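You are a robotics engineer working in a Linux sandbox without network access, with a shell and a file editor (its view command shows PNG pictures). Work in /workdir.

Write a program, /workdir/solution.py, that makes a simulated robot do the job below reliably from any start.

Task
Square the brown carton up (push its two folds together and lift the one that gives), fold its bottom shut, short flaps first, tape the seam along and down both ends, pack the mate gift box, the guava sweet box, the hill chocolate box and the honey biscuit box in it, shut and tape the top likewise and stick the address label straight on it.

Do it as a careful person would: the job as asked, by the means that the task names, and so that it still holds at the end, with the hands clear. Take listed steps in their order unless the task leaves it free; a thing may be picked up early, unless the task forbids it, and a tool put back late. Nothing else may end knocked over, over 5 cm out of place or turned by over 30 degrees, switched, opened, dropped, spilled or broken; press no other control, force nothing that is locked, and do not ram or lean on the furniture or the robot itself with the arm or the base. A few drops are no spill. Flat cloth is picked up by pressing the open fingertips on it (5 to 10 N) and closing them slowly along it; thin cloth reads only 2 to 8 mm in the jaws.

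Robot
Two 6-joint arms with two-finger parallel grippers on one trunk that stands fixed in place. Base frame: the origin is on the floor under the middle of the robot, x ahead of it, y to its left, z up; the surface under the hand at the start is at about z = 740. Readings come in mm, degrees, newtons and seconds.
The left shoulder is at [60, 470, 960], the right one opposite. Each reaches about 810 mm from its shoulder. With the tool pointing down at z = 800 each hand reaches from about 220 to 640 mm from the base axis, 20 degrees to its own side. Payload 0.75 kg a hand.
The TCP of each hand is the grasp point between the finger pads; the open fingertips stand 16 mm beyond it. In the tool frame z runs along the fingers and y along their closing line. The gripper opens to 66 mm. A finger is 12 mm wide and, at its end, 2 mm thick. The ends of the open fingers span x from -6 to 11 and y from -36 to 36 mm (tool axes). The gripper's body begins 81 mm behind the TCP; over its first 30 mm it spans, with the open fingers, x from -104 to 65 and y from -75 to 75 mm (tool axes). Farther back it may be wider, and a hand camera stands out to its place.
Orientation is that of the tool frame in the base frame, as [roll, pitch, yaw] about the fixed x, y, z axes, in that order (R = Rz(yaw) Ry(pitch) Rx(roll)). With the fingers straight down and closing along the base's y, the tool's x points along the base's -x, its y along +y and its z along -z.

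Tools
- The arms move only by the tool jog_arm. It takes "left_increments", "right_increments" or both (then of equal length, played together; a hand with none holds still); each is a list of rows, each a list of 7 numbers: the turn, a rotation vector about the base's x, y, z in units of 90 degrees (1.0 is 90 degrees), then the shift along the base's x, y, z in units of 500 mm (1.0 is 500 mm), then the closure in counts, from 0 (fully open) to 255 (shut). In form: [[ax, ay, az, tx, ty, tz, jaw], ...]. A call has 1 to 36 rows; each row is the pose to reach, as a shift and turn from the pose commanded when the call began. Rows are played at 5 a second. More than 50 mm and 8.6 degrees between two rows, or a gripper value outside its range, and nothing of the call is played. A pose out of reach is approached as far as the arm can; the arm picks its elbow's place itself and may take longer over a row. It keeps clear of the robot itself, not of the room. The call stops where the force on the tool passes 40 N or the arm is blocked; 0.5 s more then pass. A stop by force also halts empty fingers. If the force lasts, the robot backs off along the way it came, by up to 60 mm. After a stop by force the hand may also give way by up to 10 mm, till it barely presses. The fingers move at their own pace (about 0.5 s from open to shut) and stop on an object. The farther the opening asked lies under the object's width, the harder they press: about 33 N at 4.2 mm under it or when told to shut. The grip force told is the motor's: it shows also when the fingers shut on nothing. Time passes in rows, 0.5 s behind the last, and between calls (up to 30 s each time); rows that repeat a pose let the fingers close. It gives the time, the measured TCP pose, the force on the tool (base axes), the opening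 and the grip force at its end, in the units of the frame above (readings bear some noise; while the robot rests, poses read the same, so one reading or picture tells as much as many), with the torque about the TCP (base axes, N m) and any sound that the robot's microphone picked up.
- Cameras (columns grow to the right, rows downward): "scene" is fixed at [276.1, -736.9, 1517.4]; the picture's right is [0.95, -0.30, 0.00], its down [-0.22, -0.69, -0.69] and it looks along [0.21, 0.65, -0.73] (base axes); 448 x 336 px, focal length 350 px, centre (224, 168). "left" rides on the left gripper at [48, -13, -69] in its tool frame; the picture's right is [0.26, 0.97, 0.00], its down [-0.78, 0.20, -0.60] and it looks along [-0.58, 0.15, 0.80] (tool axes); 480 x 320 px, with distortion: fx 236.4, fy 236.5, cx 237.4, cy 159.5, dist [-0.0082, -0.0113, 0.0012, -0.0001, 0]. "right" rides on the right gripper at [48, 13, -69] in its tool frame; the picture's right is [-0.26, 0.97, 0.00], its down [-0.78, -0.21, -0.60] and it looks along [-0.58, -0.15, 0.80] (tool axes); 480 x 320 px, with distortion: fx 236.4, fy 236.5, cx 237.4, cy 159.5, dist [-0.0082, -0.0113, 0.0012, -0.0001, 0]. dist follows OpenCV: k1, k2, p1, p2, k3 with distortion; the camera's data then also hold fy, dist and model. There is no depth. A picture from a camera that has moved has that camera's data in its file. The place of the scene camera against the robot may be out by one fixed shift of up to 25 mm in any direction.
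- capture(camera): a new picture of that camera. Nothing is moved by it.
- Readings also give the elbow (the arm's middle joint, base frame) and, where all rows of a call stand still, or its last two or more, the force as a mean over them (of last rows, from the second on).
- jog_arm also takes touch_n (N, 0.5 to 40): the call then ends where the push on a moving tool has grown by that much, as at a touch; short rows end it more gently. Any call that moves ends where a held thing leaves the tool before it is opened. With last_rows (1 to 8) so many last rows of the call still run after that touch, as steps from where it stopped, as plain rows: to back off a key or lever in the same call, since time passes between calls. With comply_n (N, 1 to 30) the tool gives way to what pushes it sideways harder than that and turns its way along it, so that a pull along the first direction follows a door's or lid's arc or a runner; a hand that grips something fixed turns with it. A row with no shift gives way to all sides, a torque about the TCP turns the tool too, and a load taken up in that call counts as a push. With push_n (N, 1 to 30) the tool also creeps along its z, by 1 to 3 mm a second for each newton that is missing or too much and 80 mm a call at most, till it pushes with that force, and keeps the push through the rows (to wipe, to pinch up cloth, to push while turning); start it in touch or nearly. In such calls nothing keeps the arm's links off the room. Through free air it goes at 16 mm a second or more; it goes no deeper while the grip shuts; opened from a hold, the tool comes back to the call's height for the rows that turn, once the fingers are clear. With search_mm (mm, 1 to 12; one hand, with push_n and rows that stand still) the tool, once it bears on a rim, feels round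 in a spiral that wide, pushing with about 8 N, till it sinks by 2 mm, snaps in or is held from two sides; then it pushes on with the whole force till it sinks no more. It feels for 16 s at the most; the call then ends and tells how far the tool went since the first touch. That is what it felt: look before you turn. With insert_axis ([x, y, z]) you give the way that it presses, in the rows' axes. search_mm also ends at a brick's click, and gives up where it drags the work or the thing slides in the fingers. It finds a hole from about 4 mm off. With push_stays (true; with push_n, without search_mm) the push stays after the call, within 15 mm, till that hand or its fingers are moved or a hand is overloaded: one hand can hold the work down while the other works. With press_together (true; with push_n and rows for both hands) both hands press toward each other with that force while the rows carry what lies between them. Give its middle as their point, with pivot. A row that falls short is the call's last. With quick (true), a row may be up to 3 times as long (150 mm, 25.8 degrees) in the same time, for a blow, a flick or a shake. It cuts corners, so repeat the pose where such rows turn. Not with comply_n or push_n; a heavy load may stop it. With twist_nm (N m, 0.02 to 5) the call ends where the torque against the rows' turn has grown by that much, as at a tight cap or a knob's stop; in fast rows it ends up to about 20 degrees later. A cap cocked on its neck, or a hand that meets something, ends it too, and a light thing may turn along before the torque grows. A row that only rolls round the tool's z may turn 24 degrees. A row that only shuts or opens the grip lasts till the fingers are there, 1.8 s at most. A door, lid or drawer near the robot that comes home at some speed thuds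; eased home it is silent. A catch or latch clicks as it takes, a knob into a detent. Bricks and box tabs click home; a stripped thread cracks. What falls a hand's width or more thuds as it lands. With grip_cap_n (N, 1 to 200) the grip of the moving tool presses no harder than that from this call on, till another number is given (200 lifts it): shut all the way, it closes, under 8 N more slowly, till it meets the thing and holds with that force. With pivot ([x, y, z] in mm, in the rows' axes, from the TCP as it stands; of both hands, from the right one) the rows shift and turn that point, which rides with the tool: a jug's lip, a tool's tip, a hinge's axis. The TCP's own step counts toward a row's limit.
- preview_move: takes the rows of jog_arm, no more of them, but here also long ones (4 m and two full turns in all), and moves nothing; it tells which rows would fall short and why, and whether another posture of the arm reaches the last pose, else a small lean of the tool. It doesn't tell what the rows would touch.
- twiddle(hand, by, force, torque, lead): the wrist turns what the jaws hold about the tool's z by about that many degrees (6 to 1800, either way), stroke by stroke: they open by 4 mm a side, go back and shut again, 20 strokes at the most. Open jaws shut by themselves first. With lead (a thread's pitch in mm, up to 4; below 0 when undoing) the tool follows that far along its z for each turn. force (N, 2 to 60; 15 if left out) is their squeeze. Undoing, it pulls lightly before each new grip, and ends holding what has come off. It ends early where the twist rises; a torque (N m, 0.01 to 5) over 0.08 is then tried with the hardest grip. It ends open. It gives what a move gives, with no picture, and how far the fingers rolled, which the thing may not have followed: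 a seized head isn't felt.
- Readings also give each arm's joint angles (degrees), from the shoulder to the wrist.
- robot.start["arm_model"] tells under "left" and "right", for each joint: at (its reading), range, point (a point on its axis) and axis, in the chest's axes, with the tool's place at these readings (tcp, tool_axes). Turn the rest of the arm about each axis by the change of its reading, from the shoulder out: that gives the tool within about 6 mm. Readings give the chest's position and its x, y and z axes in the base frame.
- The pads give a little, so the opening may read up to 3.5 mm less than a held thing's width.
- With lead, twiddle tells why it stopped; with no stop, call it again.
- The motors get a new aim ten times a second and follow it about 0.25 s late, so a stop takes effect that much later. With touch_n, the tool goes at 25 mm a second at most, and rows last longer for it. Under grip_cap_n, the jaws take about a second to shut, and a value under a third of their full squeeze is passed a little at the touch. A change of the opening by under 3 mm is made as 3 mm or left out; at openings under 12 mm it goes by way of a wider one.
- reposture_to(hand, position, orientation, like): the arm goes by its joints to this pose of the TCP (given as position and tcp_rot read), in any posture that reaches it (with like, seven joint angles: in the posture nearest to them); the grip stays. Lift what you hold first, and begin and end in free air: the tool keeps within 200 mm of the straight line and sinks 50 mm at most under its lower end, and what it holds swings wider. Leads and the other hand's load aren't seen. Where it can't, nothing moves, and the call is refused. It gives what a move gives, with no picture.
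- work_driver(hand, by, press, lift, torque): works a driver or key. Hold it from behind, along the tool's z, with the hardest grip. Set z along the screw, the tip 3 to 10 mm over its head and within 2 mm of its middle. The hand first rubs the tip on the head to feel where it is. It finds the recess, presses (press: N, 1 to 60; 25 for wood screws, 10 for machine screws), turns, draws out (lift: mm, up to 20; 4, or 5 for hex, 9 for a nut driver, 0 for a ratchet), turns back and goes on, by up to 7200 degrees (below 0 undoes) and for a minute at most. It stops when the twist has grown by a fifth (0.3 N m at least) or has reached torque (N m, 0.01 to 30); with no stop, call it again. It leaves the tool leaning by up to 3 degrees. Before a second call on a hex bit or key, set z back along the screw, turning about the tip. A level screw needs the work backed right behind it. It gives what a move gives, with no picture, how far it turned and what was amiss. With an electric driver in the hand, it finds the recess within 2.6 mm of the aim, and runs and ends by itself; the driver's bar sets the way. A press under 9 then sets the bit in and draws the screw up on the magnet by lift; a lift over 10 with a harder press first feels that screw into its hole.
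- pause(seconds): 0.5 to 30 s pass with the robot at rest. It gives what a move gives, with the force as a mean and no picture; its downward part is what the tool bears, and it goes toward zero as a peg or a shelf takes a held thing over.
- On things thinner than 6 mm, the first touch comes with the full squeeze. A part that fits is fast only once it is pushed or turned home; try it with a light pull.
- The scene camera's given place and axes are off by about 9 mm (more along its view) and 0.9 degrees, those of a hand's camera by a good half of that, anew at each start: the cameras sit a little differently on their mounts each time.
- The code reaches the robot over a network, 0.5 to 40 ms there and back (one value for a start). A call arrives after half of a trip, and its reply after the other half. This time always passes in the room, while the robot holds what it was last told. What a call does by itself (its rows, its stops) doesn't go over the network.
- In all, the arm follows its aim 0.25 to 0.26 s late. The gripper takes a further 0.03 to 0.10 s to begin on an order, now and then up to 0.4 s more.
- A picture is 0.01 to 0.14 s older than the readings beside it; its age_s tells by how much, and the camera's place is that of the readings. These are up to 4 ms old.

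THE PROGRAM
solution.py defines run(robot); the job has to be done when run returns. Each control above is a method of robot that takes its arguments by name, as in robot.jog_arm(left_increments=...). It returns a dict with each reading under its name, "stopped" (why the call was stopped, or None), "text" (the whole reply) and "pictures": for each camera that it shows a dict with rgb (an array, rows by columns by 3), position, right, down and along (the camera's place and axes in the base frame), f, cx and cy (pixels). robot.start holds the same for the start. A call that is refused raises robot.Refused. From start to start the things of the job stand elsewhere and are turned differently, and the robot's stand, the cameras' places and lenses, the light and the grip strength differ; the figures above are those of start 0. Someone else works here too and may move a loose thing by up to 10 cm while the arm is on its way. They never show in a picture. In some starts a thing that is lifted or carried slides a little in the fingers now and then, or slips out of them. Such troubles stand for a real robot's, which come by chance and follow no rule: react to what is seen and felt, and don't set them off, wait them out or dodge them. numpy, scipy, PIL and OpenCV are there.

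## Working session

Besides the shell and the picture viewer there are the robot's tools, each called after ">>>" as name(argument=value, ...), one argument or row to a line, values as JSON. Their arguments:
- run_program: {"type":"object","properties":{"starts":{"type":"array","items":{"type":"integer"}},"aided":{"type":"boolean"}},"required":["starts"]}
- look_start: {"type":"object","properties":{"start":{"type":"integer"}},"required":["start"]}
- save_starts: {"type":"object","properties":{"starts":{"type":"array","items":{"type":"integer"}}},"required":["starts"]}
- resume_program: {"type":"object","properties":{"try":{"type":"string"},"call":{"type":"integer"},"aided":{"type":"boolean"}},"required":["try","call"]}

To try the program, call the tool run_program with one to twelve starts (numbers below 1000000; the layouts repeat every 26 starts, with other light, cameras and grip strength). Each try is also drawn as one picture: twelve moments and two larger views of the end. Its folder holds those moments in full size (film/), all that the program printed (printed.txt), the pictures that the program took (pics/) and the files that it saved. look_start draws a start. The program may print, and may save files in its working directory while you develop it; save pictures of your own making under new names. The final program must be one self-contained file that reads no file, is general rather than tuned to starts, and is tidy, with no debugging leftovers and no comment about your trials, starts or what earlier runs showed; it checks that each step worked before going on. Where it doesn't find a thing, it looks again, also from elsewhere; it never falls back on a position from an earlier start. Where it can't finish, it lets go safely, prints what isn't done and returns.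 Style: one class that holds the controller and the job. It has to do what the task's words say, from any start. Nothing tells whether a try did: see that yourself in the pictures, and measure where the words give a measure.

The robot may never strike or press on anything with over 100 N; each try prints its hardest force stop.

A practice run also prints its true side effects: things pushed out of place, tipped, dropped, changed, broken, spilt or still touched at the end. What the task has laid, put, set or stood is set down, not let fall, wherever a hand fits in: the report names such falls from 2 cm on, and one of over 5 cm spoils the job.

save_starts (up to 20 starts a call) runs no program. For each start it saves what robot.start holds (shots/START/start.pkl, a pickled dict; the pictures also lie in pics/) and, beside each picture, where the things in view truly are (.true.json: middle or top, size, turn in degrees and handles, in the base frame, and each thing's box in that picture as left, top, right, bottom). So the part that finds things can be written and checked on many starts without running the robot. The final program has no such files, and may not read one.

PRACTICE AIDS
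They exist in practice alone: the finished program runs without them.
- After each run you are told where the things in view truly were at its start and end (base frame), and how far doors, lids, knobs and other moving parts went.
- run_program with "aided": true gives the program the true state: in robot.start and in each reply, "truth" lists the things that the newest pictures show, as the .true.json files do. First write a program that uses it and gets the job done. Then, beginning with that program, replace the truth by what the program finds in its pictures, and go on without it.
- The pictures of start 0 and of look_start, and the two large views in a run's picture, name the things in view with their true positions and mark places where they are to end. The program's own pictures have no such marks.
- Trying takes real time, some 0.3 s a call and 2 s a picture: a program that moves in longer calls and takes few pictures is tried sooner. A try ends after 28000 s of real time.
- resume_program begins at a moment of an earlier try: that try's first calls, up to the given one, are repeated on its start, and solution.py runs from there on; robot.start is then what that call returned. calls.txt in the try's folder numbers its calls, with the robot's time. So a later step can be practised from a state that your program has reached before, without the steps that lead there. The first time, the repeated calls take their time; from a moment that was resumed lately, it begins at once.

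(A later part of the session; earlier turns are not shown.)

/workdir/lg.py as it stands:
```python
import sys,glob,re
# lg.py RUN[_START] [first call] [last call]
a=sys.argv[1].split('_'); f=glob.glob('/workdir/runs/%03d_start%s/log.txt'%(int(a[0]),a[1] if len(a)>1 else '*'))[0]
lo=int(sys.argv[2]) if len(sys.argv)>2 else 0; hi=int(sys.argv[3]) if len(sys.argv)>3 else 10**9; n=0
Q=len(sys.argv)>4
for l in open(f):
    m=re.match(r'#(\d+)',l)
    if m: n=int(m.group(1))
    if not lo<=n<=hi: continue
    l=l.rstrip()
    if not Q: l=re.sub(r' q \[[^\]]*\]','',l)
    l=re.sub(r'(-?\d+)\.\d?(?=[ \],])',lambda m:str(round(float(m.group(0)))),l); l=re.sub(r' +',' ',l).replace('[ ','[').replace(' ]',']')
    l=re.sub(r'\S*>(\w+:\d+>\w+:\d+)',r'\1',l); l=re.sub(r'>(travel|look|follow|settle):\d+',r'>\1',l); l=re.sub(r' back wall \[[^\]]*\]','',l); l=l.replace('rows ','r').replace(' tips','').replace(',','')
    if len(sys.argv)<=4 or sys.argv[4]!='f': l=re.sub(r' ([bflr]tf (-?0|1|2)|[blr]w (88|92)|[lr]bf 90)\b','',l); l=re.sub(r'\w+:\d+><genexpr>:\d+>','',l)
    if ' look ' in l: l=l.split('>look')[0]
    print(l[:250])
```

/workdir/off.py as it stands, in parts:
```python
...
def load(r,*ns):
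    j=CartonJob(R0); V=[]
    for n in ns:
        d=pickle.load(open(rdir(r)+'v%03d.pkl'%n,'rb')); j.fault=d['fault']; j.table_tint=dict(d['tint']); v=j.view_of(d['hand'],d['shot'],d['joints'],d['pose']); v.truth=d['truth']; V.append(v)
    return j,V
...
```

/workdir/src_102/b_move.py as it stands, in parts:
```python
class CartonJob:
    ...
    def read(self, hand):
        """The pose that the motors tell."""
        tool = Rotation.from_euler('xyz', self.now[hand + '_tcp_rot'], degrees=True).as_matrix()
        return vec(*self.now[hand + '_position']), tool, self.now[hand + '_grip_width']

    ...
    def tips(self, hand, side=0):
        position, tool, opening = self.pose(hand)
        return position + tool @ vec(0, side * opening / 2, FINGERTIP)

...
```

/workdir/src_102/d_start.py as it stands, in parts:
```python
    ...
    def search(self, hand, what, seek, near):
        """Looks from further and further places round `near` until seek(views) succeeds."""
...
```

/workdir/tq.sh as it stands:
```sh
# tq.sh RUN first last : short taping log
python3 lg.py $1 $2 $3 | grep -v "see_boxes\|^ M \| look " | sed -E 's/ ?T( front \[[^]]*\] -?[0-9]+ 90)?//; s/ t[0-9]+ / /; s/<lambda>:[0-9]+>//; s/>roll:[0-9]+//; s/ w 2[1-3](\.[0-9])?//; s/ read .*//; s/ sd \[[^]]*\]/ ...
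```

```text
truly, at the end (base frame, mm): brown carton middle [332.0, 16.0, 792.0], turned -15.0 degrees; address label middle [433.0, -66.0, 850.0], turned -71.0 degrees; brown carton front top flap middle [320.0, -25.0, 844.0], turned to 88.8 degrees (shut 90.0, open 0.0); brown carton back top flap middle [304.0, -111.0, 843.0], turned to 90.2 degrees (shut 90.0, open 0.0); brown carton left top flap middle [236.0, -46.0, 839.0], turned to 89.9 degrees (shut 90.0, open 0.0); brown carton back wall middle [292.0, -153.0, 792.0], turned to 92.3 degrees (shut 90.0, open 0.0); brown carton right top flap middle [387.0, -90.0, 838.0], turned to 91.0 degrees (shut 90.0, open 0.0); brown carton right wall middle [430.0, -100.0, 792.0], turned to 87.7 degrees (shut 90.0, open 0.0); brown carton left wall middle [194.0, -36.0, 792.0], turned to 87.7 degrees (shut 90.0, open 0.0); red tape gun middle [539.0, -451.0, 769.0], turned 16.0 degrees
truly, parts that move: brown carton left bottom flap turns from 90 (shut) to 0 (open) degrees: 0 at the start, -0.4 to 112.1 on the way, 89.7 at the end; brown carton front bottom flap turns from 90 (shut) to 0 (open) degrees: 0 at the start, -3.6 to 90.3 on the way, 90 at the end; brown carton left wall turns from 90 (shut) to 0 (open) degrees: 2 at the start, 2 to 135 on the way, 87.7 at the end; brown carton back bottom flap turns from 90 (shut) to 0 (open) degrees: 0 at the start, -3.8 to 90 on the way, 90 at the end; brown carton left top flap turns from 90 (shut) to 0 (open) degrees: 0 at the start, -1.6 to 99 on the way, 89.9 at the end; brown carton back wall turns from 90 (shut) to 0 (open) degrees: 178 at the start, 45 to 178 on the way, 92.3 at the end; brown carton front top flap turns from 90 (shut) to 0 (open) degrees: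 0 at the start, 0 to 90.3 on the way, 88.8 at the end; brown carton back top flap turns from 90 (shut) to 0 (open) degrees: 0 at the start, -1.9 to 90.3 on the way, 90.2 at the end
== step 0 find the things: call 0, sim 0, wall 0
== step 1 make room: call 15, sim 11, wall 46
== step 2 square the carton up: call 24, sim 28, wall 94
== step 3 stand it up: call 58, sim 77, wall 271
== step 4 fold the short bottom flaps: call 69, sim 99, wall 340
== step 5 fold the long bottom flaps: call 82, sim 116, wall 398
== step 6 tape the bottom: call 93, sim 142, wall 492
== step 7 turn it over: call 149, sim 250, wall 885
== step 8 pack the boxes: call 181, sim 291, wall 1038
== step 9 fold the short top flaps: call 240, sim 376, wall 1290
== step 10 fold the long top flaps: call 253, sim 393, wall 1361
== step 11 tape the top: call 264, sim 417, wall 1474
== step 12 stick the label on: call 310, sim 512, wall 1847
FAILED at call 335 Traceback (most recent call last):
  File "/workdir/devrun.py", line 87, in main
    check(k); link.more={1:'box',2:'box',8:'box',12:'address'}.get(k); say('== step %d %s: call %d, sim %.0f, wall %.0f'%(k,steps[k][0],link.n,j.now['time_s'],time.time()-t0)); steps[k][1]()
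                                                                                                                                                                                 ~~~~~~~~~~~^^
  File "/workdir/job.py", line 1822, in stick_label
    raise RuntimeError('the label does not lie straight on the carton')
RuntimeError: the label does not lie straight on the carton

start 42: the program ran to its end; ended at 305 s after 220 calls; force stops 0; side effects: none; picture: runs/102_start42/film.png
truly, at the start (base frame, mm): brown carton middle [320.0, -65.0, 742.0], turned -90.0 degrees; mate gift box middle [247.0, 227.0, 760.0], turned -108.0 degrees; brown carton inside top [275.0, -65.0, 828.0], turned -90.0 degrees; guava sweet box middle [417.0, 314.0, 757.0], turned -87.0 degrees; hill chocolate box middle [356.0, 89.0, 753.0], turned 175.0 degrees; honey biscuit box middle [365.0, 225.0, 760.0], turned 0.0 degrees; address label middle [490.0, 180.0, 815.0], turned -90.0 degrees; brown carton left wall middle [320.0, -30.0, 749.0], turned to 2.0 degrees (shut 90.0, open 0.0); brown carton left bottom flap middle [230.0, -30.0, 749.0], turned to 0.0 degrees (shut 90.0, open 0.0); brown carton front bottom flap middle [226.0, -65.0, 742.0], turned to 0.0 degrees (shut 90.0, open 0.0); brown carton left top flap middle [410.0, -30.0, 749.0], turned to 0.0 degrees (shut 90.0, open 0.0); brown carton front top flap middle [414.0, -65.0, 742.0], turned to 0.0 degrees (shut 90.0, open 0.0); brown carton back wall middle [320.0, -235.0, 752.0], turned to 178.0 degrees (shut 90.0, open 0.0); brown carton back bottom flap middle [226.0, -235.0, 752.0], turned to 0.0 degrees (shut 90.0, open 0.0); brown carton back top flap middle [414.0, -235.0, 752.0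], turned to 0.0 degrees (shut 90.0, open 0.0); label feeder middle [516.0, 180.0, 777.0], turned -90.0 degrees
truly, at the end (base frame, mm): brown carton middle [405.0, -17.0, 876.0], turned 155.0 degrees; mate gift box middle [280.0, 305.0, 760.0], turned -135.0 degrees; guava sweet box middle [417.0, 314.0, 757.0], turned -87.0 degrees; hill chocolate box middle [509.0, 332.0, 753.0], turned -90.0 degrees; honey biscuit box middle [365.0, 225.0, 760.0], turned 0.0 degrees; address label middle [490.0, 180.0, 815.0], turned -90.0 degrees; brown carton back bottom flap middle [339.0, -143.0, 957.0], turned to 46.0 degrees (shut 90.0, open 0.0); brown carton back wall middle [326.0, -172.0, 876.0], turned to 92.2 degrees (shut 90.0, open 0.0); brown carton front bottom flap middle [392.0, -45.0, 957.0], turned to 45.4 degrees (shut 90.0, open 0.0); brown carton left bottom flap middle [438.0, -126.0, 924.0], turned to 88.7 degrees (shut 90.0, open 0.0); brown carton right bottom flap middle [294.0, -62.0, 924.0], turned to 88.8 degrees (shut 90.0, open 0.0); brown carton left wall middle [476.0, -145.0, 876.0], turned to 87.8 degrees (shut 90.0, open 0.0); brown carton right wall middle [255.0, -43.0, 876.0], turned to 87.8 degrees (shut 90.0, open 0.0); brown carton back top flap middle [327.0, -170.0, 783.0], turned to 2.0 degrees (shut 90.0, open 0.0); red tape gun middle [339.0, -531.0, 769.0], turned -1.0 degrees; label feeder middle [516.0, 180.0, 777.0], turned -90.0 degrees
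truly, parts that move: brown carton left wall turns from 90 (shut) to 0 (open) degrees: 2 at the start, 2 to 135 on the way, 87.8 at the end; brown carton left bottom flap turns from 90 (shut) to 0 (open) degrees: 0 at the start, -0.3 to 108.1 on the way, 88.7 at the end; brown carton front bottom flap turns from 90 (shut) to 0 (open) degrees: 0 at the start, -3.1 to 59.3 on the way, 45.4 at the end; brown carton left top flap turns from 90 (shut) to 0 (open) degrees: 0 at the start, 0 to 0 on the way, 0 at the end; brown carton front top flap turns from 90 (shut) to 0 (open) degrees: 0 at the start, 0 to 1.6 on the way, 0.8 at the end; brown carton back wall turns from 90 (shut) to 0 (open) degrees: 178 at the start, 45 to 178 on the way, 92.2 at the end; brown carton back bottom flap turns from 90 (shut) to 0 (open) degrees: 0 at the start, -2.6 to 58.6 on the way, 46 at the end; brown carton back top flap turns from 90 (shut) to 0 (open) degrees: 0 at the start, -0.9 to 8.1 on the way, 2 at the end
== step 0 find the things: call 0, sim 0, wall 0
== step 1 make room: call 15, sim 11, wall 44
== step 2 square the carton up: call 33, sim 39, wall 117
== step 3 stand it up: call 66, sim 87, wall 266
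== step 4 fold the short bottom flaps: call 78, sim 109, wall 328
== step 5 fold the long bottom flaps: call 91, sim 125, wall 380
== step 6 tape the bottom: call 101, sim 151, wall 477
FAILED at call 219                                                                                                                                                ~~~~~~~~~~~^^
  File "/workdir/job.py", line 1830, in <lambda>
    (f'tape the {side}', lambda: self.tape(self.spot_near(spot), tab))]
                                 ~~~~~~~~~^^^^^^^^^^^^^^^^^^^^^^^^^^^
  File "/workdir/devrun.py", line 59, in tape
    try: super().tape(spot,tab)
         ~~~~~~~~~~~~^^^^^^^^^^
  File "/workdir/job.py", line 1655, in tape
    self.take_gun()
    ~~~~~~~~~~~~~^^
  File "/workdir/job.py", line 1503, in take_gun
    raise RuntimeError('the tape gun is not to be gripped')
RuntimeError: the tape gun is not to be gripped
```

```bash
cd /workdir; sh tq.sh 102_42 101 150 210 | head -70
```

```text
 ; fit see_carton:1272>find_card:1045 [368 -84 63 0 88 88 50 50] -> [370 -87 66 -2 88 88 45 47] agree 0.89 ;== step 6 tape the bottom: call 101 sim 151 wall 477
#102 repose:542>travel | r [331 -515 1043] lag [-2 0 2] F [0 0 2] w 65.8 ; bbf 46 fbf 45 ; fit see_gun:1438>search:849>seek_gun:829 [357 -527 0] -> [345 -530 0] agree 0.84
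#104 repose:542>travel | r [325 -539 1042] lag [0 0 2] F [-5 1 -4] w 65.8 ; bbf 46 fbf 45 ; fit see_gun:1438>search:849>seek_gun:829 [357 -531 0] -> [345 -530 -1] agree 0.85
#106 move_gun:1453>travel | r [240 -546 822] lag [-1 0 1] F [2 -1 0] w 65.8 ; bbf 46 fbf 45
#109 take_gun:1500>move_gun:1454 | r [239 -547 801] lag [0 0 0] F [1 0 3] w 66 ["right hand out of reach approached as far as the  ; bbf 46 fbf 45
#110 take_gun:1500>move_gun:1456 | r [238 -547 800] lag [0 0 1] F [2 -1 1] w 0.0 ; bbf 46 fbf 45
#111 take_gun:1500>move_gun:1468 | r [238 -546 800] lag [0 0 1] F [1 -1 1] w 65.8 ; bbf 46 fbf 45
#112 take_gun:1500>move_gun:1469 | r [236 -547 878] lag [3 0 3] F [1 2 -4] w 65.8 ; bbf 46 fbf 45
#113 repose:542>travel | r [323 -539 1042] lag [2 0 2] F [-5 2 -3] w 65.8 ; bbf 46 fbf 45 ; fit see_gun:1438>search:849>seek_gun:829 [357 -531 0] -> [346 -530 0] agree 0.89
#115 move_gun:1453>travel | r [239 -547 823] lag [0 1 0] F [4 -2 -1] w 65.8 ; bbf 46 fbf 45
#119 take_gun:1500>move_gun:1454 | r [238 -547 800] lag [2 1 -47] F [1 0 2] w 66 ["right hand out of reach approached as far as th ; bbf 46 fbf 45
#120 move_gun:1455>settle | r [238 -547 800] lag [0 0 0] F [1 1 2] w 66 ["right hand out of reach approached as far as the arm can ; bbf 46 fbf 45
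#121 take_gun:1500>move_gun:1456 | r [237 -547 799] lag [1 0 1] F [2 -1 1] w 0.0 ; bbf 46 fbf 45
#122 take_gun:1500>move_gun:1468 | r [237 -547 799] lag [1 0 1] F [1 0 1] w 66.0 ; bbf 46 fbf 45
#123 take_gun:1500>move_gun:1469 | r [234 -546 878] lag [3 -1 2] F [0 -1 -2] w 66.0 ; bbf 46 fbf 45
#124 repose:542>travel | r [325 -539 1044] lag [0 0 1] F [-5 1 -3] w 66.0 ; bbf 46 fbf 45 ; fit see_gun:1438>search:849>seek_gun:829 [357 -531 0] -> [345 -530 -1] agree 0.90
#126 move_gun:1453>travel | r [237 -544 822] lag [2 -2 1] F [4 0 -1] w 66.0 ; bbf 46 fbf 45
#130 take_gun:1500>move_gun:1454 | r [237 -545 802] lag [1 -1 -49] F [0 -2 2] w 66 ["right hand out of reach approached as far as  ; bbf 46 fbf 45
#131 move_gun:1455>settle | r [237 -545 802] lag [0 0 0] F [1 -1 2] w 66 ["right hand out of reach approached as far as the arm ca ; bbf 46 fbf 45
#132 take_gun:1500>move_gun:1456 | r [237 -545 801] lag [0 0 1] F [1 0 2] w 0.0 ; bbf 46 fbf 45
#133 take_gun:1500>move_gun:1468 | r [236 -545 801] lag [1 0 1] F [1 -1 1] w 65.8 ; bbf 46 fbf 45
#134 take_gun:1500>move_gun:1469 | r [234 -544 879] lag [2 -1 3] F [0 0 -4] w 65.8 ; bbf 46 fbf 45
#135 repose:542>travel | r [322 -538 1044] lag [3 -1 1] F [-6 1 -4] w 65.8 ; bbf 46 fbf 45 ; fit see_gun:1438>search:849>seek_gun:829 [357 -531 0] -> [346 -530 -1] agree 0.89
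#137 move_gun:1453>travel | r [239 -547 820] lag [0 1 3] F [4 -1 -2] w 65.8 ; bbf 46 fbf 45
#139 take_gun:1500>move_gun:1454 | r [238 -548 800] lag [0 0 0] F [0 -1 3] w 66 ["right hand out of reach approached as far as the ; bbf 46 fbf 45
#140 take_gun:1500>move_gun:1456 | r [238 -546 800] lag [0 -1 0] F [0 0 0] w 0.0 ; bbf 46 fbf 45
#141 take_gun:1500>move_gun:1468 | r [238 -547 800] lag [0 -1 0] F [1 0 1] w 66.0 ; bbf 46 fbf 45
#142 take_gun:1500>move_gun:1469 | r [234 -546 876] lag [4 -1 3] F [-1 -1 -3] w 66.0 ; bbf 46 fbf 45
#143 repose:542>travel | r [323 -539 1044] lag [3 0 1] F [-5 1 -3] w 66.0 ; bbf 46 fbf 45 ; fit see_gun:1438>search:849>seek_gun:829 [357 -531 0] -> [345 -530 0] agree 0.86
#145 move_gun:1453>travel | r [238 -543 823] lag [1 -3 0] F [4 -1 -1] w 66.0 ; bbf 46 fbf 45
#147 take_gun:1500>move_gun:1454 | r [238 -544 802] lag [0 0 0] F [1 -1 3] w 66 ["right hand out of reach approached as far as the ; bbf 46 fbf 45
#148 take_gun:1500>move_gun:1456 | r [238 -544 802] lag [0 0 0] F [1 0 0] w 0.0 ; bbf 46 fbf 45
#149 take_gun:1500>move_gun:1468 | r [237 -544 802] lag [1 0 0] F [1 -1 0] w 66.0 ; bbf 46 fbf 45
#150 take_gun:1500>move_gun:1469 | r [234 -541 880] lag [4 -3 2] F [-1 0 -3] w 66.0 ; bbf 46 fbf 45
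```

```bash
cd /workdir && sh tq.sh 102_50 257 317 230 | head -90
```

```text
 ; fit see_carton:1272>find_card:1045 [391 -90 71 0 88 88 50 50] -> [393 -91 68 3 88 87 47 55] agree 0.92 ;== step 11 tape the top: call 257 sim 407 wall 1368
#258 see_gun:1436>travel | r [437 -572 893] lag [3 2 3] F [0 -1 2] w 66.0 ; btf 46 ftf 47 ; fit see_gun:1437>seek_gun:829 [493 -559 0] -> [485 -557 0] agree 0.79
#260 take_gun:1501>lift_gun:1476 | r [441 -575 795] lag [1 1 3] F [1 0 2] w 55.9 ; bbf 90 btf 46 ftf 47
#261 lift_gun:1477>settle | r [442 -574 797] lag [1 -1 1] F [5 -2 -3] w 55.9 ; bbf 90 btf 46 ftf 47
#262 take_gun:1501>lift_gun:1478 | r [442 -573 756] lag [0 -1 0] F [-3 1 3] w 55.9 ; bbf 90 btf 46 ftf 47
#263 take_gun:1501>lift_gun:1480 | r [443 -573 755] lag [-1 -1 1] F [-2 1 2] ; bbf 90 btf 46 ftf 47
#264 take_gun:1501>lift_gun:1481 | r [440 -573 916] lag [2 -1 10] F [0 -1 -9] ; btf 46 ftf 47
#265 take_gun:1501>lift_gun:1482 | r [441 -573 918] lag [1 -1 8] F [0 0 -8] ; btf 46 ftf 47
#266 bring_gun:1518>travel | r [532 -138 1069] lag [3 2 9] F [-5 -2 -4] | l [273 -27 992] lag [2 2 0] F [0 7 -1] w 65.5 ; btf 46 ftf 47 roller [-162 -8 35] tilt 75 skew [0 1] ; fit lay_tape:1626>sight_gun:1556 [393 -91 68] -> [408
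#268 lay_tape:1627>travel | l [333 -70 921] lag [1 1 0] F [-2 3 0] w 65.5 ; bbf 90 btf 46 ftf 47 roller [-161 -8 35] tilt 76 skew [0 1]
#269 tape:1656>lay_tape:1628 | l [328 -82 855] lag [6 13 -23] F [-2 -3 14] w 65.8 ; bbf 90 btf 67 ftf 84 roller [-166 -8 35] tilt 75 skew [-4 1]
#270 start_tape:1576 | r [579 -152 1009] lag [2 7 11] F [-11 -4 -7] ; bbf 90 btf 68 ftf 84 roller [-165 -5 -20] tilt 91 skew [-5 1]
#271 start_tape:1580 | r [589 -154 984] lag [2 5 11] F [-12 -4 -6] ; bbf 90 btf 68 ftf 84 roller [-161 -5 -42] tilt 95 skew [-5 1]
#272 start_tape:1581 | r [564 -145 979] lag [-18 24 12] F [15 1 -4] ['heard: rip'] ; bbf 90 btf 68 ftf 84 roller [-137 -7 -48] tilt 94 skew [-3 2]
#273 start_tape:1582 | r [563 -145 1004] lag [-17 24 13] F [7 -3 -9] ['heard: rip'] ; bbf 90 btf 69 ftf 84 roller [-137 -6 -24] tilt 94 skew [-3 1]
#274 roll_along:1593 | r [439 -107 1028] lag [-25 21 4] F [17 4 -4] ['heard: rip'] ; bbf 90 btf 57 ftf 82 roller [-125 -21 8] tilt 58 skew [-4 1]
#275 roll_along:1596 | r [439 -107 1028] lag [-25 21 5] F [10 -1 4] ; bbf 90 btf 58 ftf 82 roller [-124 -15 6] tilt 58 skew [-5 1]
#276 roll_along:1596 | r [436 -109 1029] lag [-22 22 4] F [9 -5 2] ; bbf 90 btf 53 ftf 86 roller [-123 -19 8] tilt 58 skew [-4 1]
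#277 roll_along:1596 | r [415 -89 1033] lag [-2 3 0] F [1 -1 5] ; bbf 90 btf 32 ftf 90 rtf 94 roller [-75 -23 4] tilt 65 skew [-7 3]
#278 lay_tape:1630>roll_along:1597 | l [273 -28 989] lag [0 0 2] F [0 1 -3] w 65.5 ; btf 33 ftf 90 rtf 95 roller [-77 -22 2] tilt 65 skew [-10 2] ; fit roll_along:1598>sight_gun:1556 [393 -91 69] -> [444 -82 62] agree 0.54 ; fit r
#280 lay_tape:1630>roll_along:1599 | l [406 -15 877] lag [-2 -3 4] F [-8 6 0] w 55.7 ; btf 33 fbf 90 ftf 90 rtf 96 roller [-77 -22 2] tilt 65 skew [-10 2]
#281 lay_tape:1630>roll_along:1600 | l [410 -23 857] lag [-6 4 -25] F [-3 3 19] w 55.4 ; bbf 90 btf 33 fbf 90 ftf 90 rtf 96 roller [-76 -21 2] tilt 65 skew [-10 2]
#282 roll_along:1601 | r [189 46 974] lag [-5 1 -1] F [2 -6 2] ['heard: snap'] ; bbf 90 btf 35 fbf 90 ftf 90 roller [89 -12 11] tilt 29 skew [-8 0]
#283 roll_along:1604 | r [176 53 969] lag [-5 1 -1] F [3 -7 4] ; bbf 90 btf 33 fbf 90 ftf 90 roller [100 -14 10] tilt 27 skew [-7 0]
#284 roll_along:1604 | r [168 54 968] lag [-3 2 0] F [2 -8 1] ; bbf 90 btf 36 fbf 90 ftf 90 roller [107 -15 11] tilt 27 skew [-8 0]
#285 roll_along:1604 | r [160 56 966] lag [-1 3 2] F [2 -7 1] ; bbf 90 btf 36 fbf 90 ftf 90 roller [115 -22 8] tilt 27 skew [-7 0]
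#286 roll_along:1604 | r [147 61 962] lag [5 1 6] F [0 -7 -5] ; bbf 90 btf 36 fbf 90 ftf 90 roller [139 -31 -10] tilt 32 skew [-6 1]
#287 roll_along:1604 | r [145 62 958] lag [1 3 10] F [2 -9 -2] ; bbf 90 btf 36 fbf 90 ftf 90 roller [142 -32 -15] tilt 33 skew [-6 2]
#288 end_tape:1613 | r [142 58 917] lag [26 -3 8] F [-7 3 -1] ; bbf 90 btf 36 fbf 90 ftf 90 roller [135 -28 -45] tilt 29 skew [-8 1]
#289 lay_tape:1630 | r [194 41 987] lag [18 -6 10] F [-4 3 -7] ; bbf 90 btf 39 fbf 90 ftf 90 roller [169 -28 -37] tilt 63 skew [-9 1]
#290 lay_tape:1630 | r [234 22 998] lag [6 -1 10] F [-1 2 -7] ; bbf 90 btf 71 fbf 90 ftf 90 roller [154 -25 -33] tilt 72 skew [-8 0]
#291 end_tape:1616 | r [142 -44 1080] lag [3 -1 10] F [0 8 -3] ; bbf 90 btf 47 fbf 90 ftf 90 roller [169 -127 56] tilt 63 skew [-7 1]
#292 tape:1656>lay_tape:1631 | l [408 -16 895] lag [-4 -2 2] F [0 0 -5] w 55.7 ; btf 47 fbf 90 ftf 53 roller [168 -128 55] tilt 63 skew [-7 1]
#294 bring_gun:1518>travel | r [437 -576 878] lag [5 2 8] F [-1 0 -1] | l [325 191 1115] lag [1 -2 3] F [4 -2 2] w 65.5 ; btf 46 ftf 53 roller [-472 -343 -15] tilt 21 skew [-15 54]
#295 tape:1657>put_gun:1526 | r [438 -576 824] lag [4 1 6] F [1 -1 -2] ; btf 46 ftf 53 roller [-475 -338 -65] tilt 20 skew [-14 55]
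#296 tape:1657>put_gun:1528 | r [440 -575 756] lag [2 1 0] F [-5 2 7] ; btf 46 ftf 53 roller [-479 -332 -77] tilt -0 skew [0 57]
#297 tape:1657>put_gun:1530 | r [440 -575 756] lag [2 1 0] F [-3 2 4] w 55.7 ; btf 46 ftf 53
#298 tape:1657>put_gun:1531 | r [441 -576 863] lag [1 2 3] F [0 1 -4] w 55.7 ; btf 46 ftf 53
#299 overview:1031>travel | l [325 191 1115] lag [2 -2 3] F [2 -2 0] w 66 | r [324 -336 1110] lag [3 2 2] F [0 0 -3] w 65.8 ; bbf 90 btf 46 ftf 53 ; fit see_carton:1272>find_card:1045 [401 -67 57 3 90 90 90 90] -> [400 -67 58 3 90
#302 push_back:1294>travel | l [472 52 863] lag [1 -2 2] F [-11 7 1] w 66 | r [325 -188 862] lag [1 4 3] F [1 0 3] w 65.8 ; bbf 90 btf 46 fbf 90 ftf 53
#303 tape:1661>push_back:1295 | l [477 41 848] lag [-19 -16 -23] F [-7 10 23] w 66 | r [340 -162 824] lag [2 3 1] F [-2 -3 4] w 65 ; bbf 90 btf 46 fbf 90 ftf 53
#304 tape:1661>push_back:1296 | l [429 0 820] lag [-8 -9 5] F [10 -3 -5] w 66 | r [352 -177 824] lag [2 3 3] F [-4 -2 3] w 65.8 ; bbf 90 btf 46 fbf 90 ftf 53
#305 tape:1661>push_back:1297 | l [445 40 882] lag [-1 -2 3] F [0 0 -4] w 66 | r [336 -220 880] lag [0 3 5] F [0 -2 -5] w 65.8 ; bbf 90 btf 46 fbf 90 ftf 53
#306 overview:1031>travel | l [327 188 1115] lag [0 1 2] F [5 -4 4] w 66 | r [328 -336 1106] lag [0 1 6] F [0 2 -3] w 65.8 ; bbf 90 btf 46 ftf 53 ; fit see_carton:1272>find_card:1045 [390 -89 67 3 90 90 79 92] -> [386 -87 67 3 90 
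#309 see_gun:1436>travel | r [442 -576 894] lag [0 2 2] F [1 -1 2] w 65.8 ; btf 46 ftf 53 ; fit see_gun:1437>seek_gun:829 [489 -563 0] -> [486 -561 0] agree 0.79
#311 take_gun:1501>lift_gun:1476 | r [441 -579 797] lag [2 1 1] F [1 0 2] w 55.7 ; btf 46 ftf 53
#312 take_gun:1501>lift_gun:1478 | r [441 -579 756] lag [2 1 0] F [-3 1 5] w 55.7 ; btf 46 ftf 53
#313 take_gun:1501>lift_gun:1480 | r [442 -579 756] lag [1 1 0] F [-2 2 3] ; btf 46 ftf 53
#314 take_gun:1501>lift_gun:1481 | r [438 -579 916] lag [4 1 10] F [1 0 -8] ; btf 46 ftf 53
#315 take_gun:1501>lift_gun:1482 | r [438 -579 916] lag [5 1 10] F [1 0 -9] ; btf 46 ftf 53
#316 bring_gun:1518>travel | r [535 -484 1019] lag [0 0 0] F [2 -2 -2] | l [269 -21 989] lag [0 0 0] F [0 -3 1] w 66 ['stop 15 (ri ; btf 46 fbf 90 ftf 53 roller [-301 -144 76] tilt 91 skew [46 26] ;FAILED at call 316 ^^^^^^^^^^ ; 
```

```bash
cd /workdir && cat tq.sh vw.py; ls runs/102_start50/*.png | tr '\n' ' ' | sed 's#runs/102_start50/##g' | cut -c1-900; grep -n -A3 "^#26[6-9] " runs/102_start50/log.txt | cut -c1-330; grep "^#316" runs/102_start50/log.txt | cut -c1-600
```

```text
# tq.sh RUN first last : short taping log
python3 lg.py $1 $2 $3 | grep -v "see_boxes\|^ M \| look " | sed -E 's/ ?T( front \[[^]]*\] -?[0-9]+ 90)?//; s/ t[0-9]+ / /; s/<lambda>:[0-9]+>//; s/>roll:[0-9]+//; s/ w 2[1-3](\.[0-9])?//; s/ read .*//; s/ sd \[[^]]*\]//; s/ r[0-9]+ \|/ |/; s/stopped in row/stop/; s/ [lr][bt]f (89|90)//g' | awk '/^#/{if(l)print l; l=substr($0,1,130); next}{l=l" ;"$0}END{print l}' | cut -c1-${4:-230}
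import sys,cv2,numpy as np,glob
# usage: vw.py run cols scale name1 name2 ...   (names ending with ~ are turned by 180)
def main(run,cols,scale,names,out='view/a.png'):
    import os
    if os.path.exists(out): os.remove(out)
    R=glob.glob('/workdir/runs/%03d_%s'%(int(run.split('_')[0]),'start'+run.split('_')[1] if '_' in run else '*'))[0]+'/'
    fs=[]
    for n in names:
        fl=n.endswith('~'); n=n.rstrip('~')
        fs+=[(f,fl) for f in sorted(glob.glob(R+n+'.png'))]
    ims=[]
    for f,fl in fs:
        i=cv2.imread(f)
        if fl: i=np.ascontiguousarray(i[::-1,::-1])
        i=cv2.resize(i,None,fx=scale,fy=scale,interpolation=cv2.INTER_CUBIC if scale>1 else cv2.INTER_AREA)
        cv2.putText(i,f.split('/')[-1][:-4],(3,14),cv2.FONT_HERSHEY_SIMPLEX,0.5,(0,255,255),1); ims.append(i)
    h=max(i.shape[0] for i in ims); w=max(i.shape[1] for i in ims)
    M=np.zeros(((len(ims)+cols-1)//cols*h,cols*w,3),np.uint8)
    for k,i in enumerate(ims):
        r,c=divmod(k,cols); M[r*h:r*h+i.shape[0],c*w:c*w+i.shape[1]]=i
    cv2.imwrite(out,M)
if __name__=='__main__': main(sys.argv[1],int(sys.argv[2]),float(sys.argv[3]),sys.argv[4:])
f002.png f003.png f005.png f006.png f008.png f009.png f011.png f012.png f014.png f015.png f017.png f026.png f035.png f036.png f043.png f044.png f046.png f047.png f065.png f066.png f077.png f078.png f100.png f101.png f103.png f113.png f123.png f136.png f144.png f145.png f179.png f180.png f182.png f184.png f195.png f207.png f220.png f232.png f233.png f256.png f257.png f259.png f267.png f279.png f300.png f301.png f307.png f308.png f310.png far60.png film.png p317.png 
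553:#266 t428 mbda>:1830>tape:1656>lay_tape:1625>bring_gun:1518>travel:530 rows 34 | r tips [ 532.  -137.9 1068.7] lag [3.2 2.3 9.2] F [-4.7 -2.4 -4. ] w 21.8 q [ 31  17  73  16  53 -45] | l tips [272.6 -26.6 991.8] lag [ 2.   1.9 -0.4] F [-0.3  7.4 -0.8] w 65.5 q [ 81  27  72 -41  76  36] 
554-      T front [413.0, -5.0, 792.0] -22.0 90 back wall [356.0, -169.0, 792.0]   btf 46 bw 92 ftf 47 lbf 90 ltf 89 lw 88 rtf 89 roller [-162.3   -7.5   35.3] tilt 75 skew [-0.1  0.7] read [-172.4   -7.6   35.6] 75
555:#267 look left lambda>:1830>tape:1656>lay_tape:1626>sight_gun:1553>look:562 front [413.0, -5.0, 792.0] -22.0 90 back wall [356.0, -169.0, 792.0]   btf 46 bw 92 ftf 47 lbf 90 ltf 89 lw 88 rtf 89 rw 88
556-   fit <lambda>:1830>tape:1656>lay_tape:1626>sight_gun:1556 [392.6 -90.6  67.9] -> [407.5 -89.9  70.5] sd [0.8 0.6 0.3] agree 0.54
557-   fit <lambda>:1830>tape:1656>lay_tape:1626>sight_gun:1558 [0. 0. 0. 0.] -> [-2.6  2.4 -5.2  1. ] sd [2.3 5.  2.7 1.4] agree 0.44
558-   sighted: aim aside 4
559:#268 t431 <lambda>:1830>tape:1656>lay_tape:1627>travel:530 rows 11 | l tips [333.2 -69.6 921.4] lag [ 1.4  0.9 -0.3] F [-2.   2.8  0.4] w 65.5 q [  73   35   71  -37   55 -110] 
560-      T front [413.0, -5.0, 792.0] -22.0 90 back wall [356.0, -169.0, 792.0]   bbf 90 btf 46 bw 92 ftf 47 lbf 90 ltf 89 lw 88 rtf 89 roller [-161.3   -8.    35.4] tilt 76 skew [0.  0.9] read [-172.6   -7.4   35.4] 75
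561:#269 t433 <lambda>:1830>tape:1656>lay_tape:1628 rows 7 | l tips [328.5 -82.  855.3] lag [  6.2  12.6 -23. ] F [-2.2 -2.9 14.5] w 65.8 q [ 74  41  75 -44  46 -99] 
562-      T front [422.0, 5.0, 792.0] -26.0 90 back wall [352.0, -154.0, 792.0]   bbf 90 btf 67 bw 92 ftf 84 lbf 90 ltf 90 lw 88 rtf 89 roller [-166.1   -8.4   35.3] tilt 75 skew [-4.   0.7] read [-175.9   -7.6   35.2] 75
563-#270 t435 mbda>:1830>tape:1656>lay_tape:1629>start_tape:1576>roll:1571 rows 5 | r tips [ 578.9 -152.4 1009.4] lag [ 2.1  7.4 11.4] F [-11.4  -3.9  -6.8] w 21.8 q [ 22  33  58  31  66 -50] 
564-      T front [422.0, 5.0, 792.0] -26.0 90 back wall [352.0, -154.0, 792.0]   bbf 90 btf 68 bw 92 ftf 84 lbf 90 ltf 90 lw 88 rtf 89 roller [-164.9   -5.3  -19.7] tilt 91 skew [-5.2  1. ] read [-173.6   -5.7  -21. ] 90
#316 t534 mbda>:1830>tape:1656>lay_tape:1625>bring_gun:1518>travel:530 rows 33 | r tips [ 534.9 -483.5 1018.8] lag [-0.   0.   0.1] F [ 2.4 -1.5 -2.4] w 21.6 q [ -7   0 105  21  42  58] | l tips [268.7 -20.6 988.6] lag [-0.   0.   0.1] F [ 0.  -2.9  0.8] w 65.5 q [ 82  26  75 -42  74  38] ['stopped in row 15 (right hand): the arm was blocked; the commanded pose is now the measured one']
```

View /workdir/runs/102_start50/film.png

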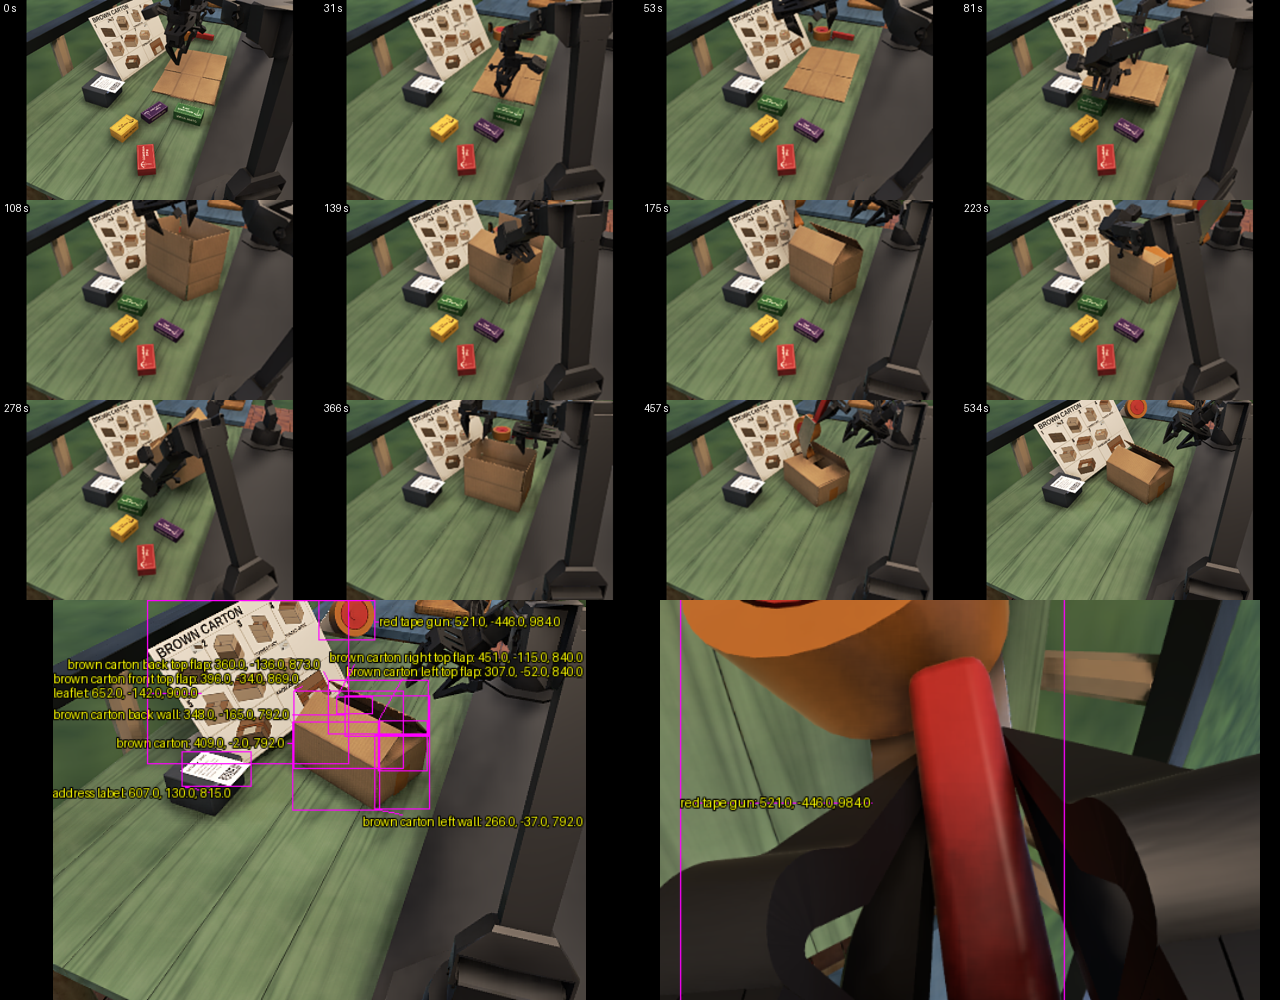

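```bash
cd /workdir && cat > tr5.py <<'E'
import sys,glob,re,numpy as np
np.set_printoptions(precision=0,suppress=True)
V=lambda s:np.array(s.replace(',',' ').split(),float)
def cart(l):
    m=re.search(r'front \[([^]]*)\] (-?[\d.]+) \S+ back wall \[([^]]*)\]',l)
    if not m: return None
    a,b=V(m[1]),V(m[3]); c=(a+b)/2; d=a-b
    if d[1]<0: d=-d
    return np.r_[c[:2],np.degrees(np.arctan2(d[1],d[0]))]
for run in sys.argv[1:]:
  for d in sorted(glob.glob('runs/%s_start*'%run)):
    L=open(d+'/log.txt').read().split('\n')
    for i,l in enumerate(L):
        if re.search(r'lay_tape:\d+>sight_gun:\d+ \[.*\] ->',l) and 'fit' in l and '[0. 0.' not in l:
            m=re.findall(r'\[([^]]*)\]',l); g,p=V(m[0]),V(m[1]); ag=float(l.split('agree')[1])
            t0=cart(L[i-1]); ac=np.array([np.cos(np.radians(g[2])),np.sin(np.radians(g[2]))]); al=np.array([-ac[1],ac[0]])
            k=next(k for k in range(i,i+12) if re.search(r'lay_tape:\d+ rows',L[k]) and ' l tips' in L[k])
            m=re.findall(r'\[([^]]*)\]',L[k]); tips,lag,F=map(V,m[:3]); t1=cart(L[k+1])
            top=tips[2]<900
            fl=dict(re.findall(r'(\w+f) (\d+)',L[k+1])); 
            lf,rf=(fl.get('ftf'),fl.get('btf')) if top else (fl.get('fbf'),fl.get('bbf'))
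            mid=g[:2]+62*al
            o='%s %s sight ac %3.0f al %3.0f yaw %4.1f ag %.2f |'%(d[5:].replace('start',''),'T' if top else 'B',(p-g)[:2]@ac,(p-g)[:2]@al,p[2]-g[2],ag)
            if t0 is not None: o+=' true ac %3.0f yaw %4.1f |'%((t0-g)[:2]@ac,t0[2]-g[2])
            o+=' lag ac %3.0f z %3.0f tipz %3.0f L %s R %s'%(lag[:2]@ac,lag[2],tips[2]-(844 if top else 927),lf,rf)
            if t0 is not None and t1 is not None: o+=' slid ac %3.0f yaw %4.1f'%((t1-t0)[:2]@ac,t1[2]-t0[2])
            print(o)
E
python3 tr5.py 101 102
```

```text
101_26 B sight ac   0 al -16 yaw  2.7 ag 0.41 | lag ac   4 z -20 tipz   8 L 90 R 89
101_26 T sight ac  -2 al  -8 yaw  1.3 ag 0.70 | lag ac   3 z -19 tipz   7 L 90 R 90
101_27 B sight ac   0 al -18 yaw  1.3 ag 0.52 | lag ac   4 z -18 tipz   6 L 89 R 88
101_27 B sight ac   0 al  -1 yaw  0.3 ag 0.71 | lag ac   5 z -17 tipz   5 L 90 R 90
101_27 B sight ac  -2 al  -8 yaw  0.1 ag 0.72 | lag ac   4 z -17 tipz   5 L 90 R 90
101_30 B sight ac  -4 al  -2 yaw  2.6 ag 0.49 | lag ac   6 z -20 tipz   9 L 90 R 88
101_31 B sight ac  -1 al   1 yaw  1.6 ag 0.59 | lag ac   3 z -19 tipz   8 L 90 R 87
101_31 T sight ac  -2 al  -6 yaw  0.6 ag 0.85 | lag ac   4 z -18 tipz   6 L 90 R 88
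101_36 B sight ac  -5 al  -1 yaw -0.2 ag 0.40 | lag ac   3 z -18 tipz   6 L 90 R 89
101_36 T sight ac  -4 al  -5 yaw  0.0 ag 0.71 | lag ac   6 z -17 tipz   6 L 89 R 88
101_39 B sight ac   4 al -22 yaw  0.9 ag 0.47 | lag ac   7 z -22 tipz  10 L 89 R 80
101_39 B sight ac  14 al   1 yaw  4.8 ag 0.29 | lag ac  13 z -43 tipz  32 L 51 R 1
101_41 B sight ac  -0 al -12 yaw  1.0 ag 0.46 | lag ac   6 z -20 tipz   8 L 90 R 87
101_41 B sight ac  16 al -11 yaw -3.6 ag 0.19 | lag ac   6 z -19 tipz   8 L 90 R 90
101_41 B sight ac  19 al -13 yaw -0.8 ag 0.19 | lag ac   5 z -19 tipz   8 L 90 R 90
101_43 B sight ac  -0 al  -9 yaw  1.0 ag 0.55 | true ac   2 yaw -2.4 | lag ac   4 z -19 tipz   7 L 90 R 88 slid ac  -0 yaw  0.2
101_43 T sight ac  -2 al  -6 yaw  0.1 ag 0.86 | true ac   1 yaw  1.9 | lag ac   4 z -17 tipz   6 L 90 R 89 slid ac   0 yaw  0.0
101_44 B sight ac  -1 al  -0 yaw  2.1 ag 0.42 | true ac  -1 yaw -2.2 | lag ac   3 z -18 tipz   6 L 90 R 88 slid ac   0 yaw -0.3
101_44 T sight ac  -2 al  -6 yaw  0.8 ag 0.76 | true ac  -1 yaw  1.8 | lag ac   4 z -17 tipz   5 L 90 R 88 slid ac   0 yaw  0.0
101_46 B sight ac   1 al  -6 yaw -1.5 ag 0.33 | lag ac   7 z -21 tipz  10 L 90 R 87
101_46 T sight ac   5 al -11 yaw  1.0 ag 0.51 | lag ac   6 z -20 tipz   9 L 90 R 88
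101_46 T sight ac   5 al -11 yaw  0.0 ag 0.44 | lag ac   3 z -20 tipz   8 L 90 R 88
101_47 B sight ac  -2 al  -6 yaw  3.5 ag 0.47 | lag ac   9 z -23 tipz  11 L 90 R 83
101_47 B sight ac  31 al  25 yaw -2.8 ag 0.16 | lag ac   6 z -22 tipz  10 L 90 R 1
101_47 B sight ac  28 al  22 yaw -3.0 ag 0.20 | true ac  -7 yaw 12.9 | lag ac   5 z -22 tipz  10 L 90 R 0 slid ac  -1 yaw  0.0
102_27 B sight ac   2 al -17 yaw -0.1 ag 0.56 | lag ac   4 z -19 tipz   7 L 90 R 86
102_27 B sight ac   1 al  -3 yaw  0.6 ag 0.75 | true ac  -0 yaw -1.6 | lag ac   4 z -18 tipz   6 L 90 R 90 slid ac  -4 yaw -0.7
102_27 T sight ac   1 al  -4 yaw -0.1 ag 0.77 | lag ac   6 z -17 tipz   6 L 90 R 86
102_30 B sight ac  -4 al  -2 yaw  2.7 ag 0.48 | lag ac   3 z -21 tipz  10 L 90 R 86
102_30 T sight ac  -3 al -10 yaw  1.5 ag 0.50 | lag ac   5 z -22 tipz  10 L 90 R 86
102_38 B sight ac   2 al  -2 yaw  0.6 ag 0.59 | lag ac   4 z -18 tipz   7 L 90 R 84
102_38 T sight ac   0 al  -7 yaw  0.0 ag 0.77 | lag ac   8 z -18 tipz   7 L 88 R 83
102_39 B sight ac   4 al  -0 yaw  1.0 ag 0.51 | lag ac   6 z -20 tipz   8 L 90 R 85
102_39 T sight ac   5 al  -7 yaw  0.2 ag 0.76 | lag ac   5 z -19 tipz   7 L 90 R 86
102_40 B sight ac   1 al  -4 yaw  2.0 ag 0.40 | lag ac   6 z -23 tipz  11 L 90 R 85
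102_40 T sight ac  -2 al  -9 yaw  0.9 ag 0.49 | lag ac   7 z -23 tipz  12 L 90 R 85
102_41 B sight ac   1 al -11 yaw  1.6 ag 0.42 | lag ac   6 z -22 tipz  11 L 90 R 84
102_41 T sight ac   1 al -13 yaw  2.3 ag 0.56 | lag ac   6 z -21 tipz   9 L 90 R 84
102_47 B sight ac  -1 al  -7 yaw  2.6 ag 0.45 | lag ac   7 z -24 tipz  12 L 90 R 84
102_47 T sight ac  -5 al -12 yaw  2.9 ag 0.61 | lag ac   5 z -22 tipz  11 L 90 R 86
102_47 T sight ac  -6 al -11 yaw  2.5 ag 0.56 | lag ac   3 z -22 tipz  10 L 90 R 90
102_48 B sight ac  -1 al -10 yaw  1.9 ag 0.57 | lag ac   5 z -21 tipz   9 L 90 R 86
102_48 T sight ac  -2 al  -8 yaw  0.6 ag 0.85 | lag ac   7 z -20 tipz   8 L 90 R 86
102_49 B sight ac  -4 al -13 yaw  0.3 ag 0.49 | lag ac   4 z -19 tipz   7 L 90 R 85
102_49 T sight ac  -3 al -23 yaw  0.6 ag 0.53 | lag ac   5 z -18 tipz   6 L 90 R 85
102_50 B sight ac   5 al  -8 yaw  2.7 ag 0.49 | true ac  -1 yaw -1.4 | lag ac   6 z -23 tipz  11 L 90 R 84 slid ac  -1 yaw  0.3
102_50 T sight ac   6 al -14 yaw  2.6 ag 0.54 | true ac   0 yaw  2.9 | lag ac  14 z -23 tipz  11 L 84 R 67 slid ac  13 yaw -4.6
102_51 B sight ac  -2 al   0 yaw  4.2 ag 0.45 | lag ac   6 z -21 tipz   9 L 90 R 85
102_51 T sight ac  -0 al  -7 yaw  1.9 ag 0.65 | lag ac   6 z -19 tipz   8 L 90 R 86
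```

```bash
cd /workdir && cat > t_leaf.py <<'E'
import json,glob,collections
names=collections.Counter()
for s in range(26):
    T={}
    for c in ['scene','left','right']:
        try:
            for t in json.load(open(f'shots/{s}/pics/000_{c}.true.json'))['things']: T[t['name']]=t
        except Exception as e: pass
    import pickle
    for f in glob.glob('runs/*_start%d/v0*.pkl'%s)[:40]+glob.glob('runs/*_start%d/v0*.pkl'%(s+26))[:40]:
        for k,t in pickle.load(open(f,'rb')).get('truth',{}).items() if isinstance(pickle.load(open(f,'rb')).get('truth'),dict) else (): T.setdefault(k,t)
    names.update(k for k in T if 'carton' not in k)
    l=T.get('leaflet'); g=T.get('red tape gun')
    print(s,l and {k:l[k] for k in l if k in('centre','size','yaw','tilt')},g and (g['centre'],g.get('yaw')))
print(names)
E
python3 t_leaf.py
```

```text
0 None ([444.0, -606.0, 769.0], 10.0)
1 None ([390.0, -623.0, 769.0], -9.0)
2 {'centre': [779.0, -446.0, 873.0], 'size': [420.0, 193.0, 265.0], 'yaw': -89.0, 'tilt': 0} ([476.0, -634.0, 769.0], -12.0)
3 None ([453.0, -700.0, 769.0], 31.0)
4 {'centre': [649.0, -264.0, 873.0], 'size': [420.0, 193.0, 265.0], 'yaw': -92.0, 'tilt': 0} ([426.0, -602.0, 769.0], -13.0)
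5 {'centre': [730.0, -329.0, 873.0], 'size': [420.0, 193.0, 265.0], 'yaw': -91.0, 'tilt': 0} ([444.0, -562.0, 769.0], 18.0)
6 None ([394.0, -656.0, 769.0], 10.0)
7 {'centre': [736.0, -223.0, 873.0], 'size': [420.0, 193.0, 265.0], 'yaw': -108.0, 'tilt': 0} ([469.0, -660.0, 769.0], 2.0)
8 None ([520.0, -660.0, 769.0], 8.0)
9 {'centre': [711.0, -305.0, 873.0], 'size': [420.0, 193.0, 265.0], 'yaw': -82.0, 'tilt': 0} ([404.0, -546.0, 769.0], 28.0)
10 {'centre': [778.0, -276.0, 873.0], 'size': [420.0, 193.0, 265.0], 'yaw': -90.0, 'tilt': 0} ([406.0, -612.0, 769.0], -4.0)
11 None ([444.0, -556.0, 769.0], 10.0)
12 None ([543.0, -441.0, 769.0], 1.0)
13 None ([459.0, -453.0, 769.0], 37.0)
14 None ([480.0, -503.0, 769.0], 18.0)
15 None ([531.0, -608.0, 769.0], 4.0)
16 {'centre': [699.0, -200.0, 873.0], 'size': [420.0, 193.0, 265.0], 'yaw': -90.0, 'tilt': 0} ([339.0, -526.0, 769.0], 2.0)
17 {'centre': [749.0, -350.0, 873.0], 'size': [420.0, 193.0, 265.0], 'yaw': -90.0, 'tilt': 0} ([394.0, -656.0, 769.0], 10.0)
18 None ([394.0, -606.0, 769.0], 10.0)
19 None ([467.0, -588.0, 769.0], 25.0)
20 {'centre': [697.0, -187.0, 873.0], 'size': [420.0, 193.0, 265.0], 'yaw': -92.0, 'tilt': 0} ([472.0, -509.0, 769.0], -3.0)
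21 None ([497.0, -491.0, 769.0], 20.0)
22 {'centre': [724.0, -285.0, 873.0], 'size': [420.0, 193.0, 265.0], 'yaw': -90.0, 'tilt': 0} ([439.0, -550.0, 769.0], 19.0)
23 {'centre': [746.0, -227.0, 873.0], 'size': [420.0, 193.0, 265.0], 'yaw': -97.0, 'tilt': 0} ([440.0, -521.0, 769.0], 5.0)
24 None ([476.0, -542.0, 769.0], -3.0)
25 {'centre': [721.0, -262.0, 873.0], 'size': [420.0, 193.0, 265.0], 'yaw': -92.0, 'tilt': 0} ([500.0, -621.0, 769.0], -8.0)
Counter({'mate gift box': 26, 'guava sweet box': 26, 'hill chocolate box': 26, 'honey biscuit box': 26, 'address label': 26, 'label feeder': 26, 'red tape gun': 26, 'leaflet': 12, 'green perch': 2, 'perch rack': 1})
```

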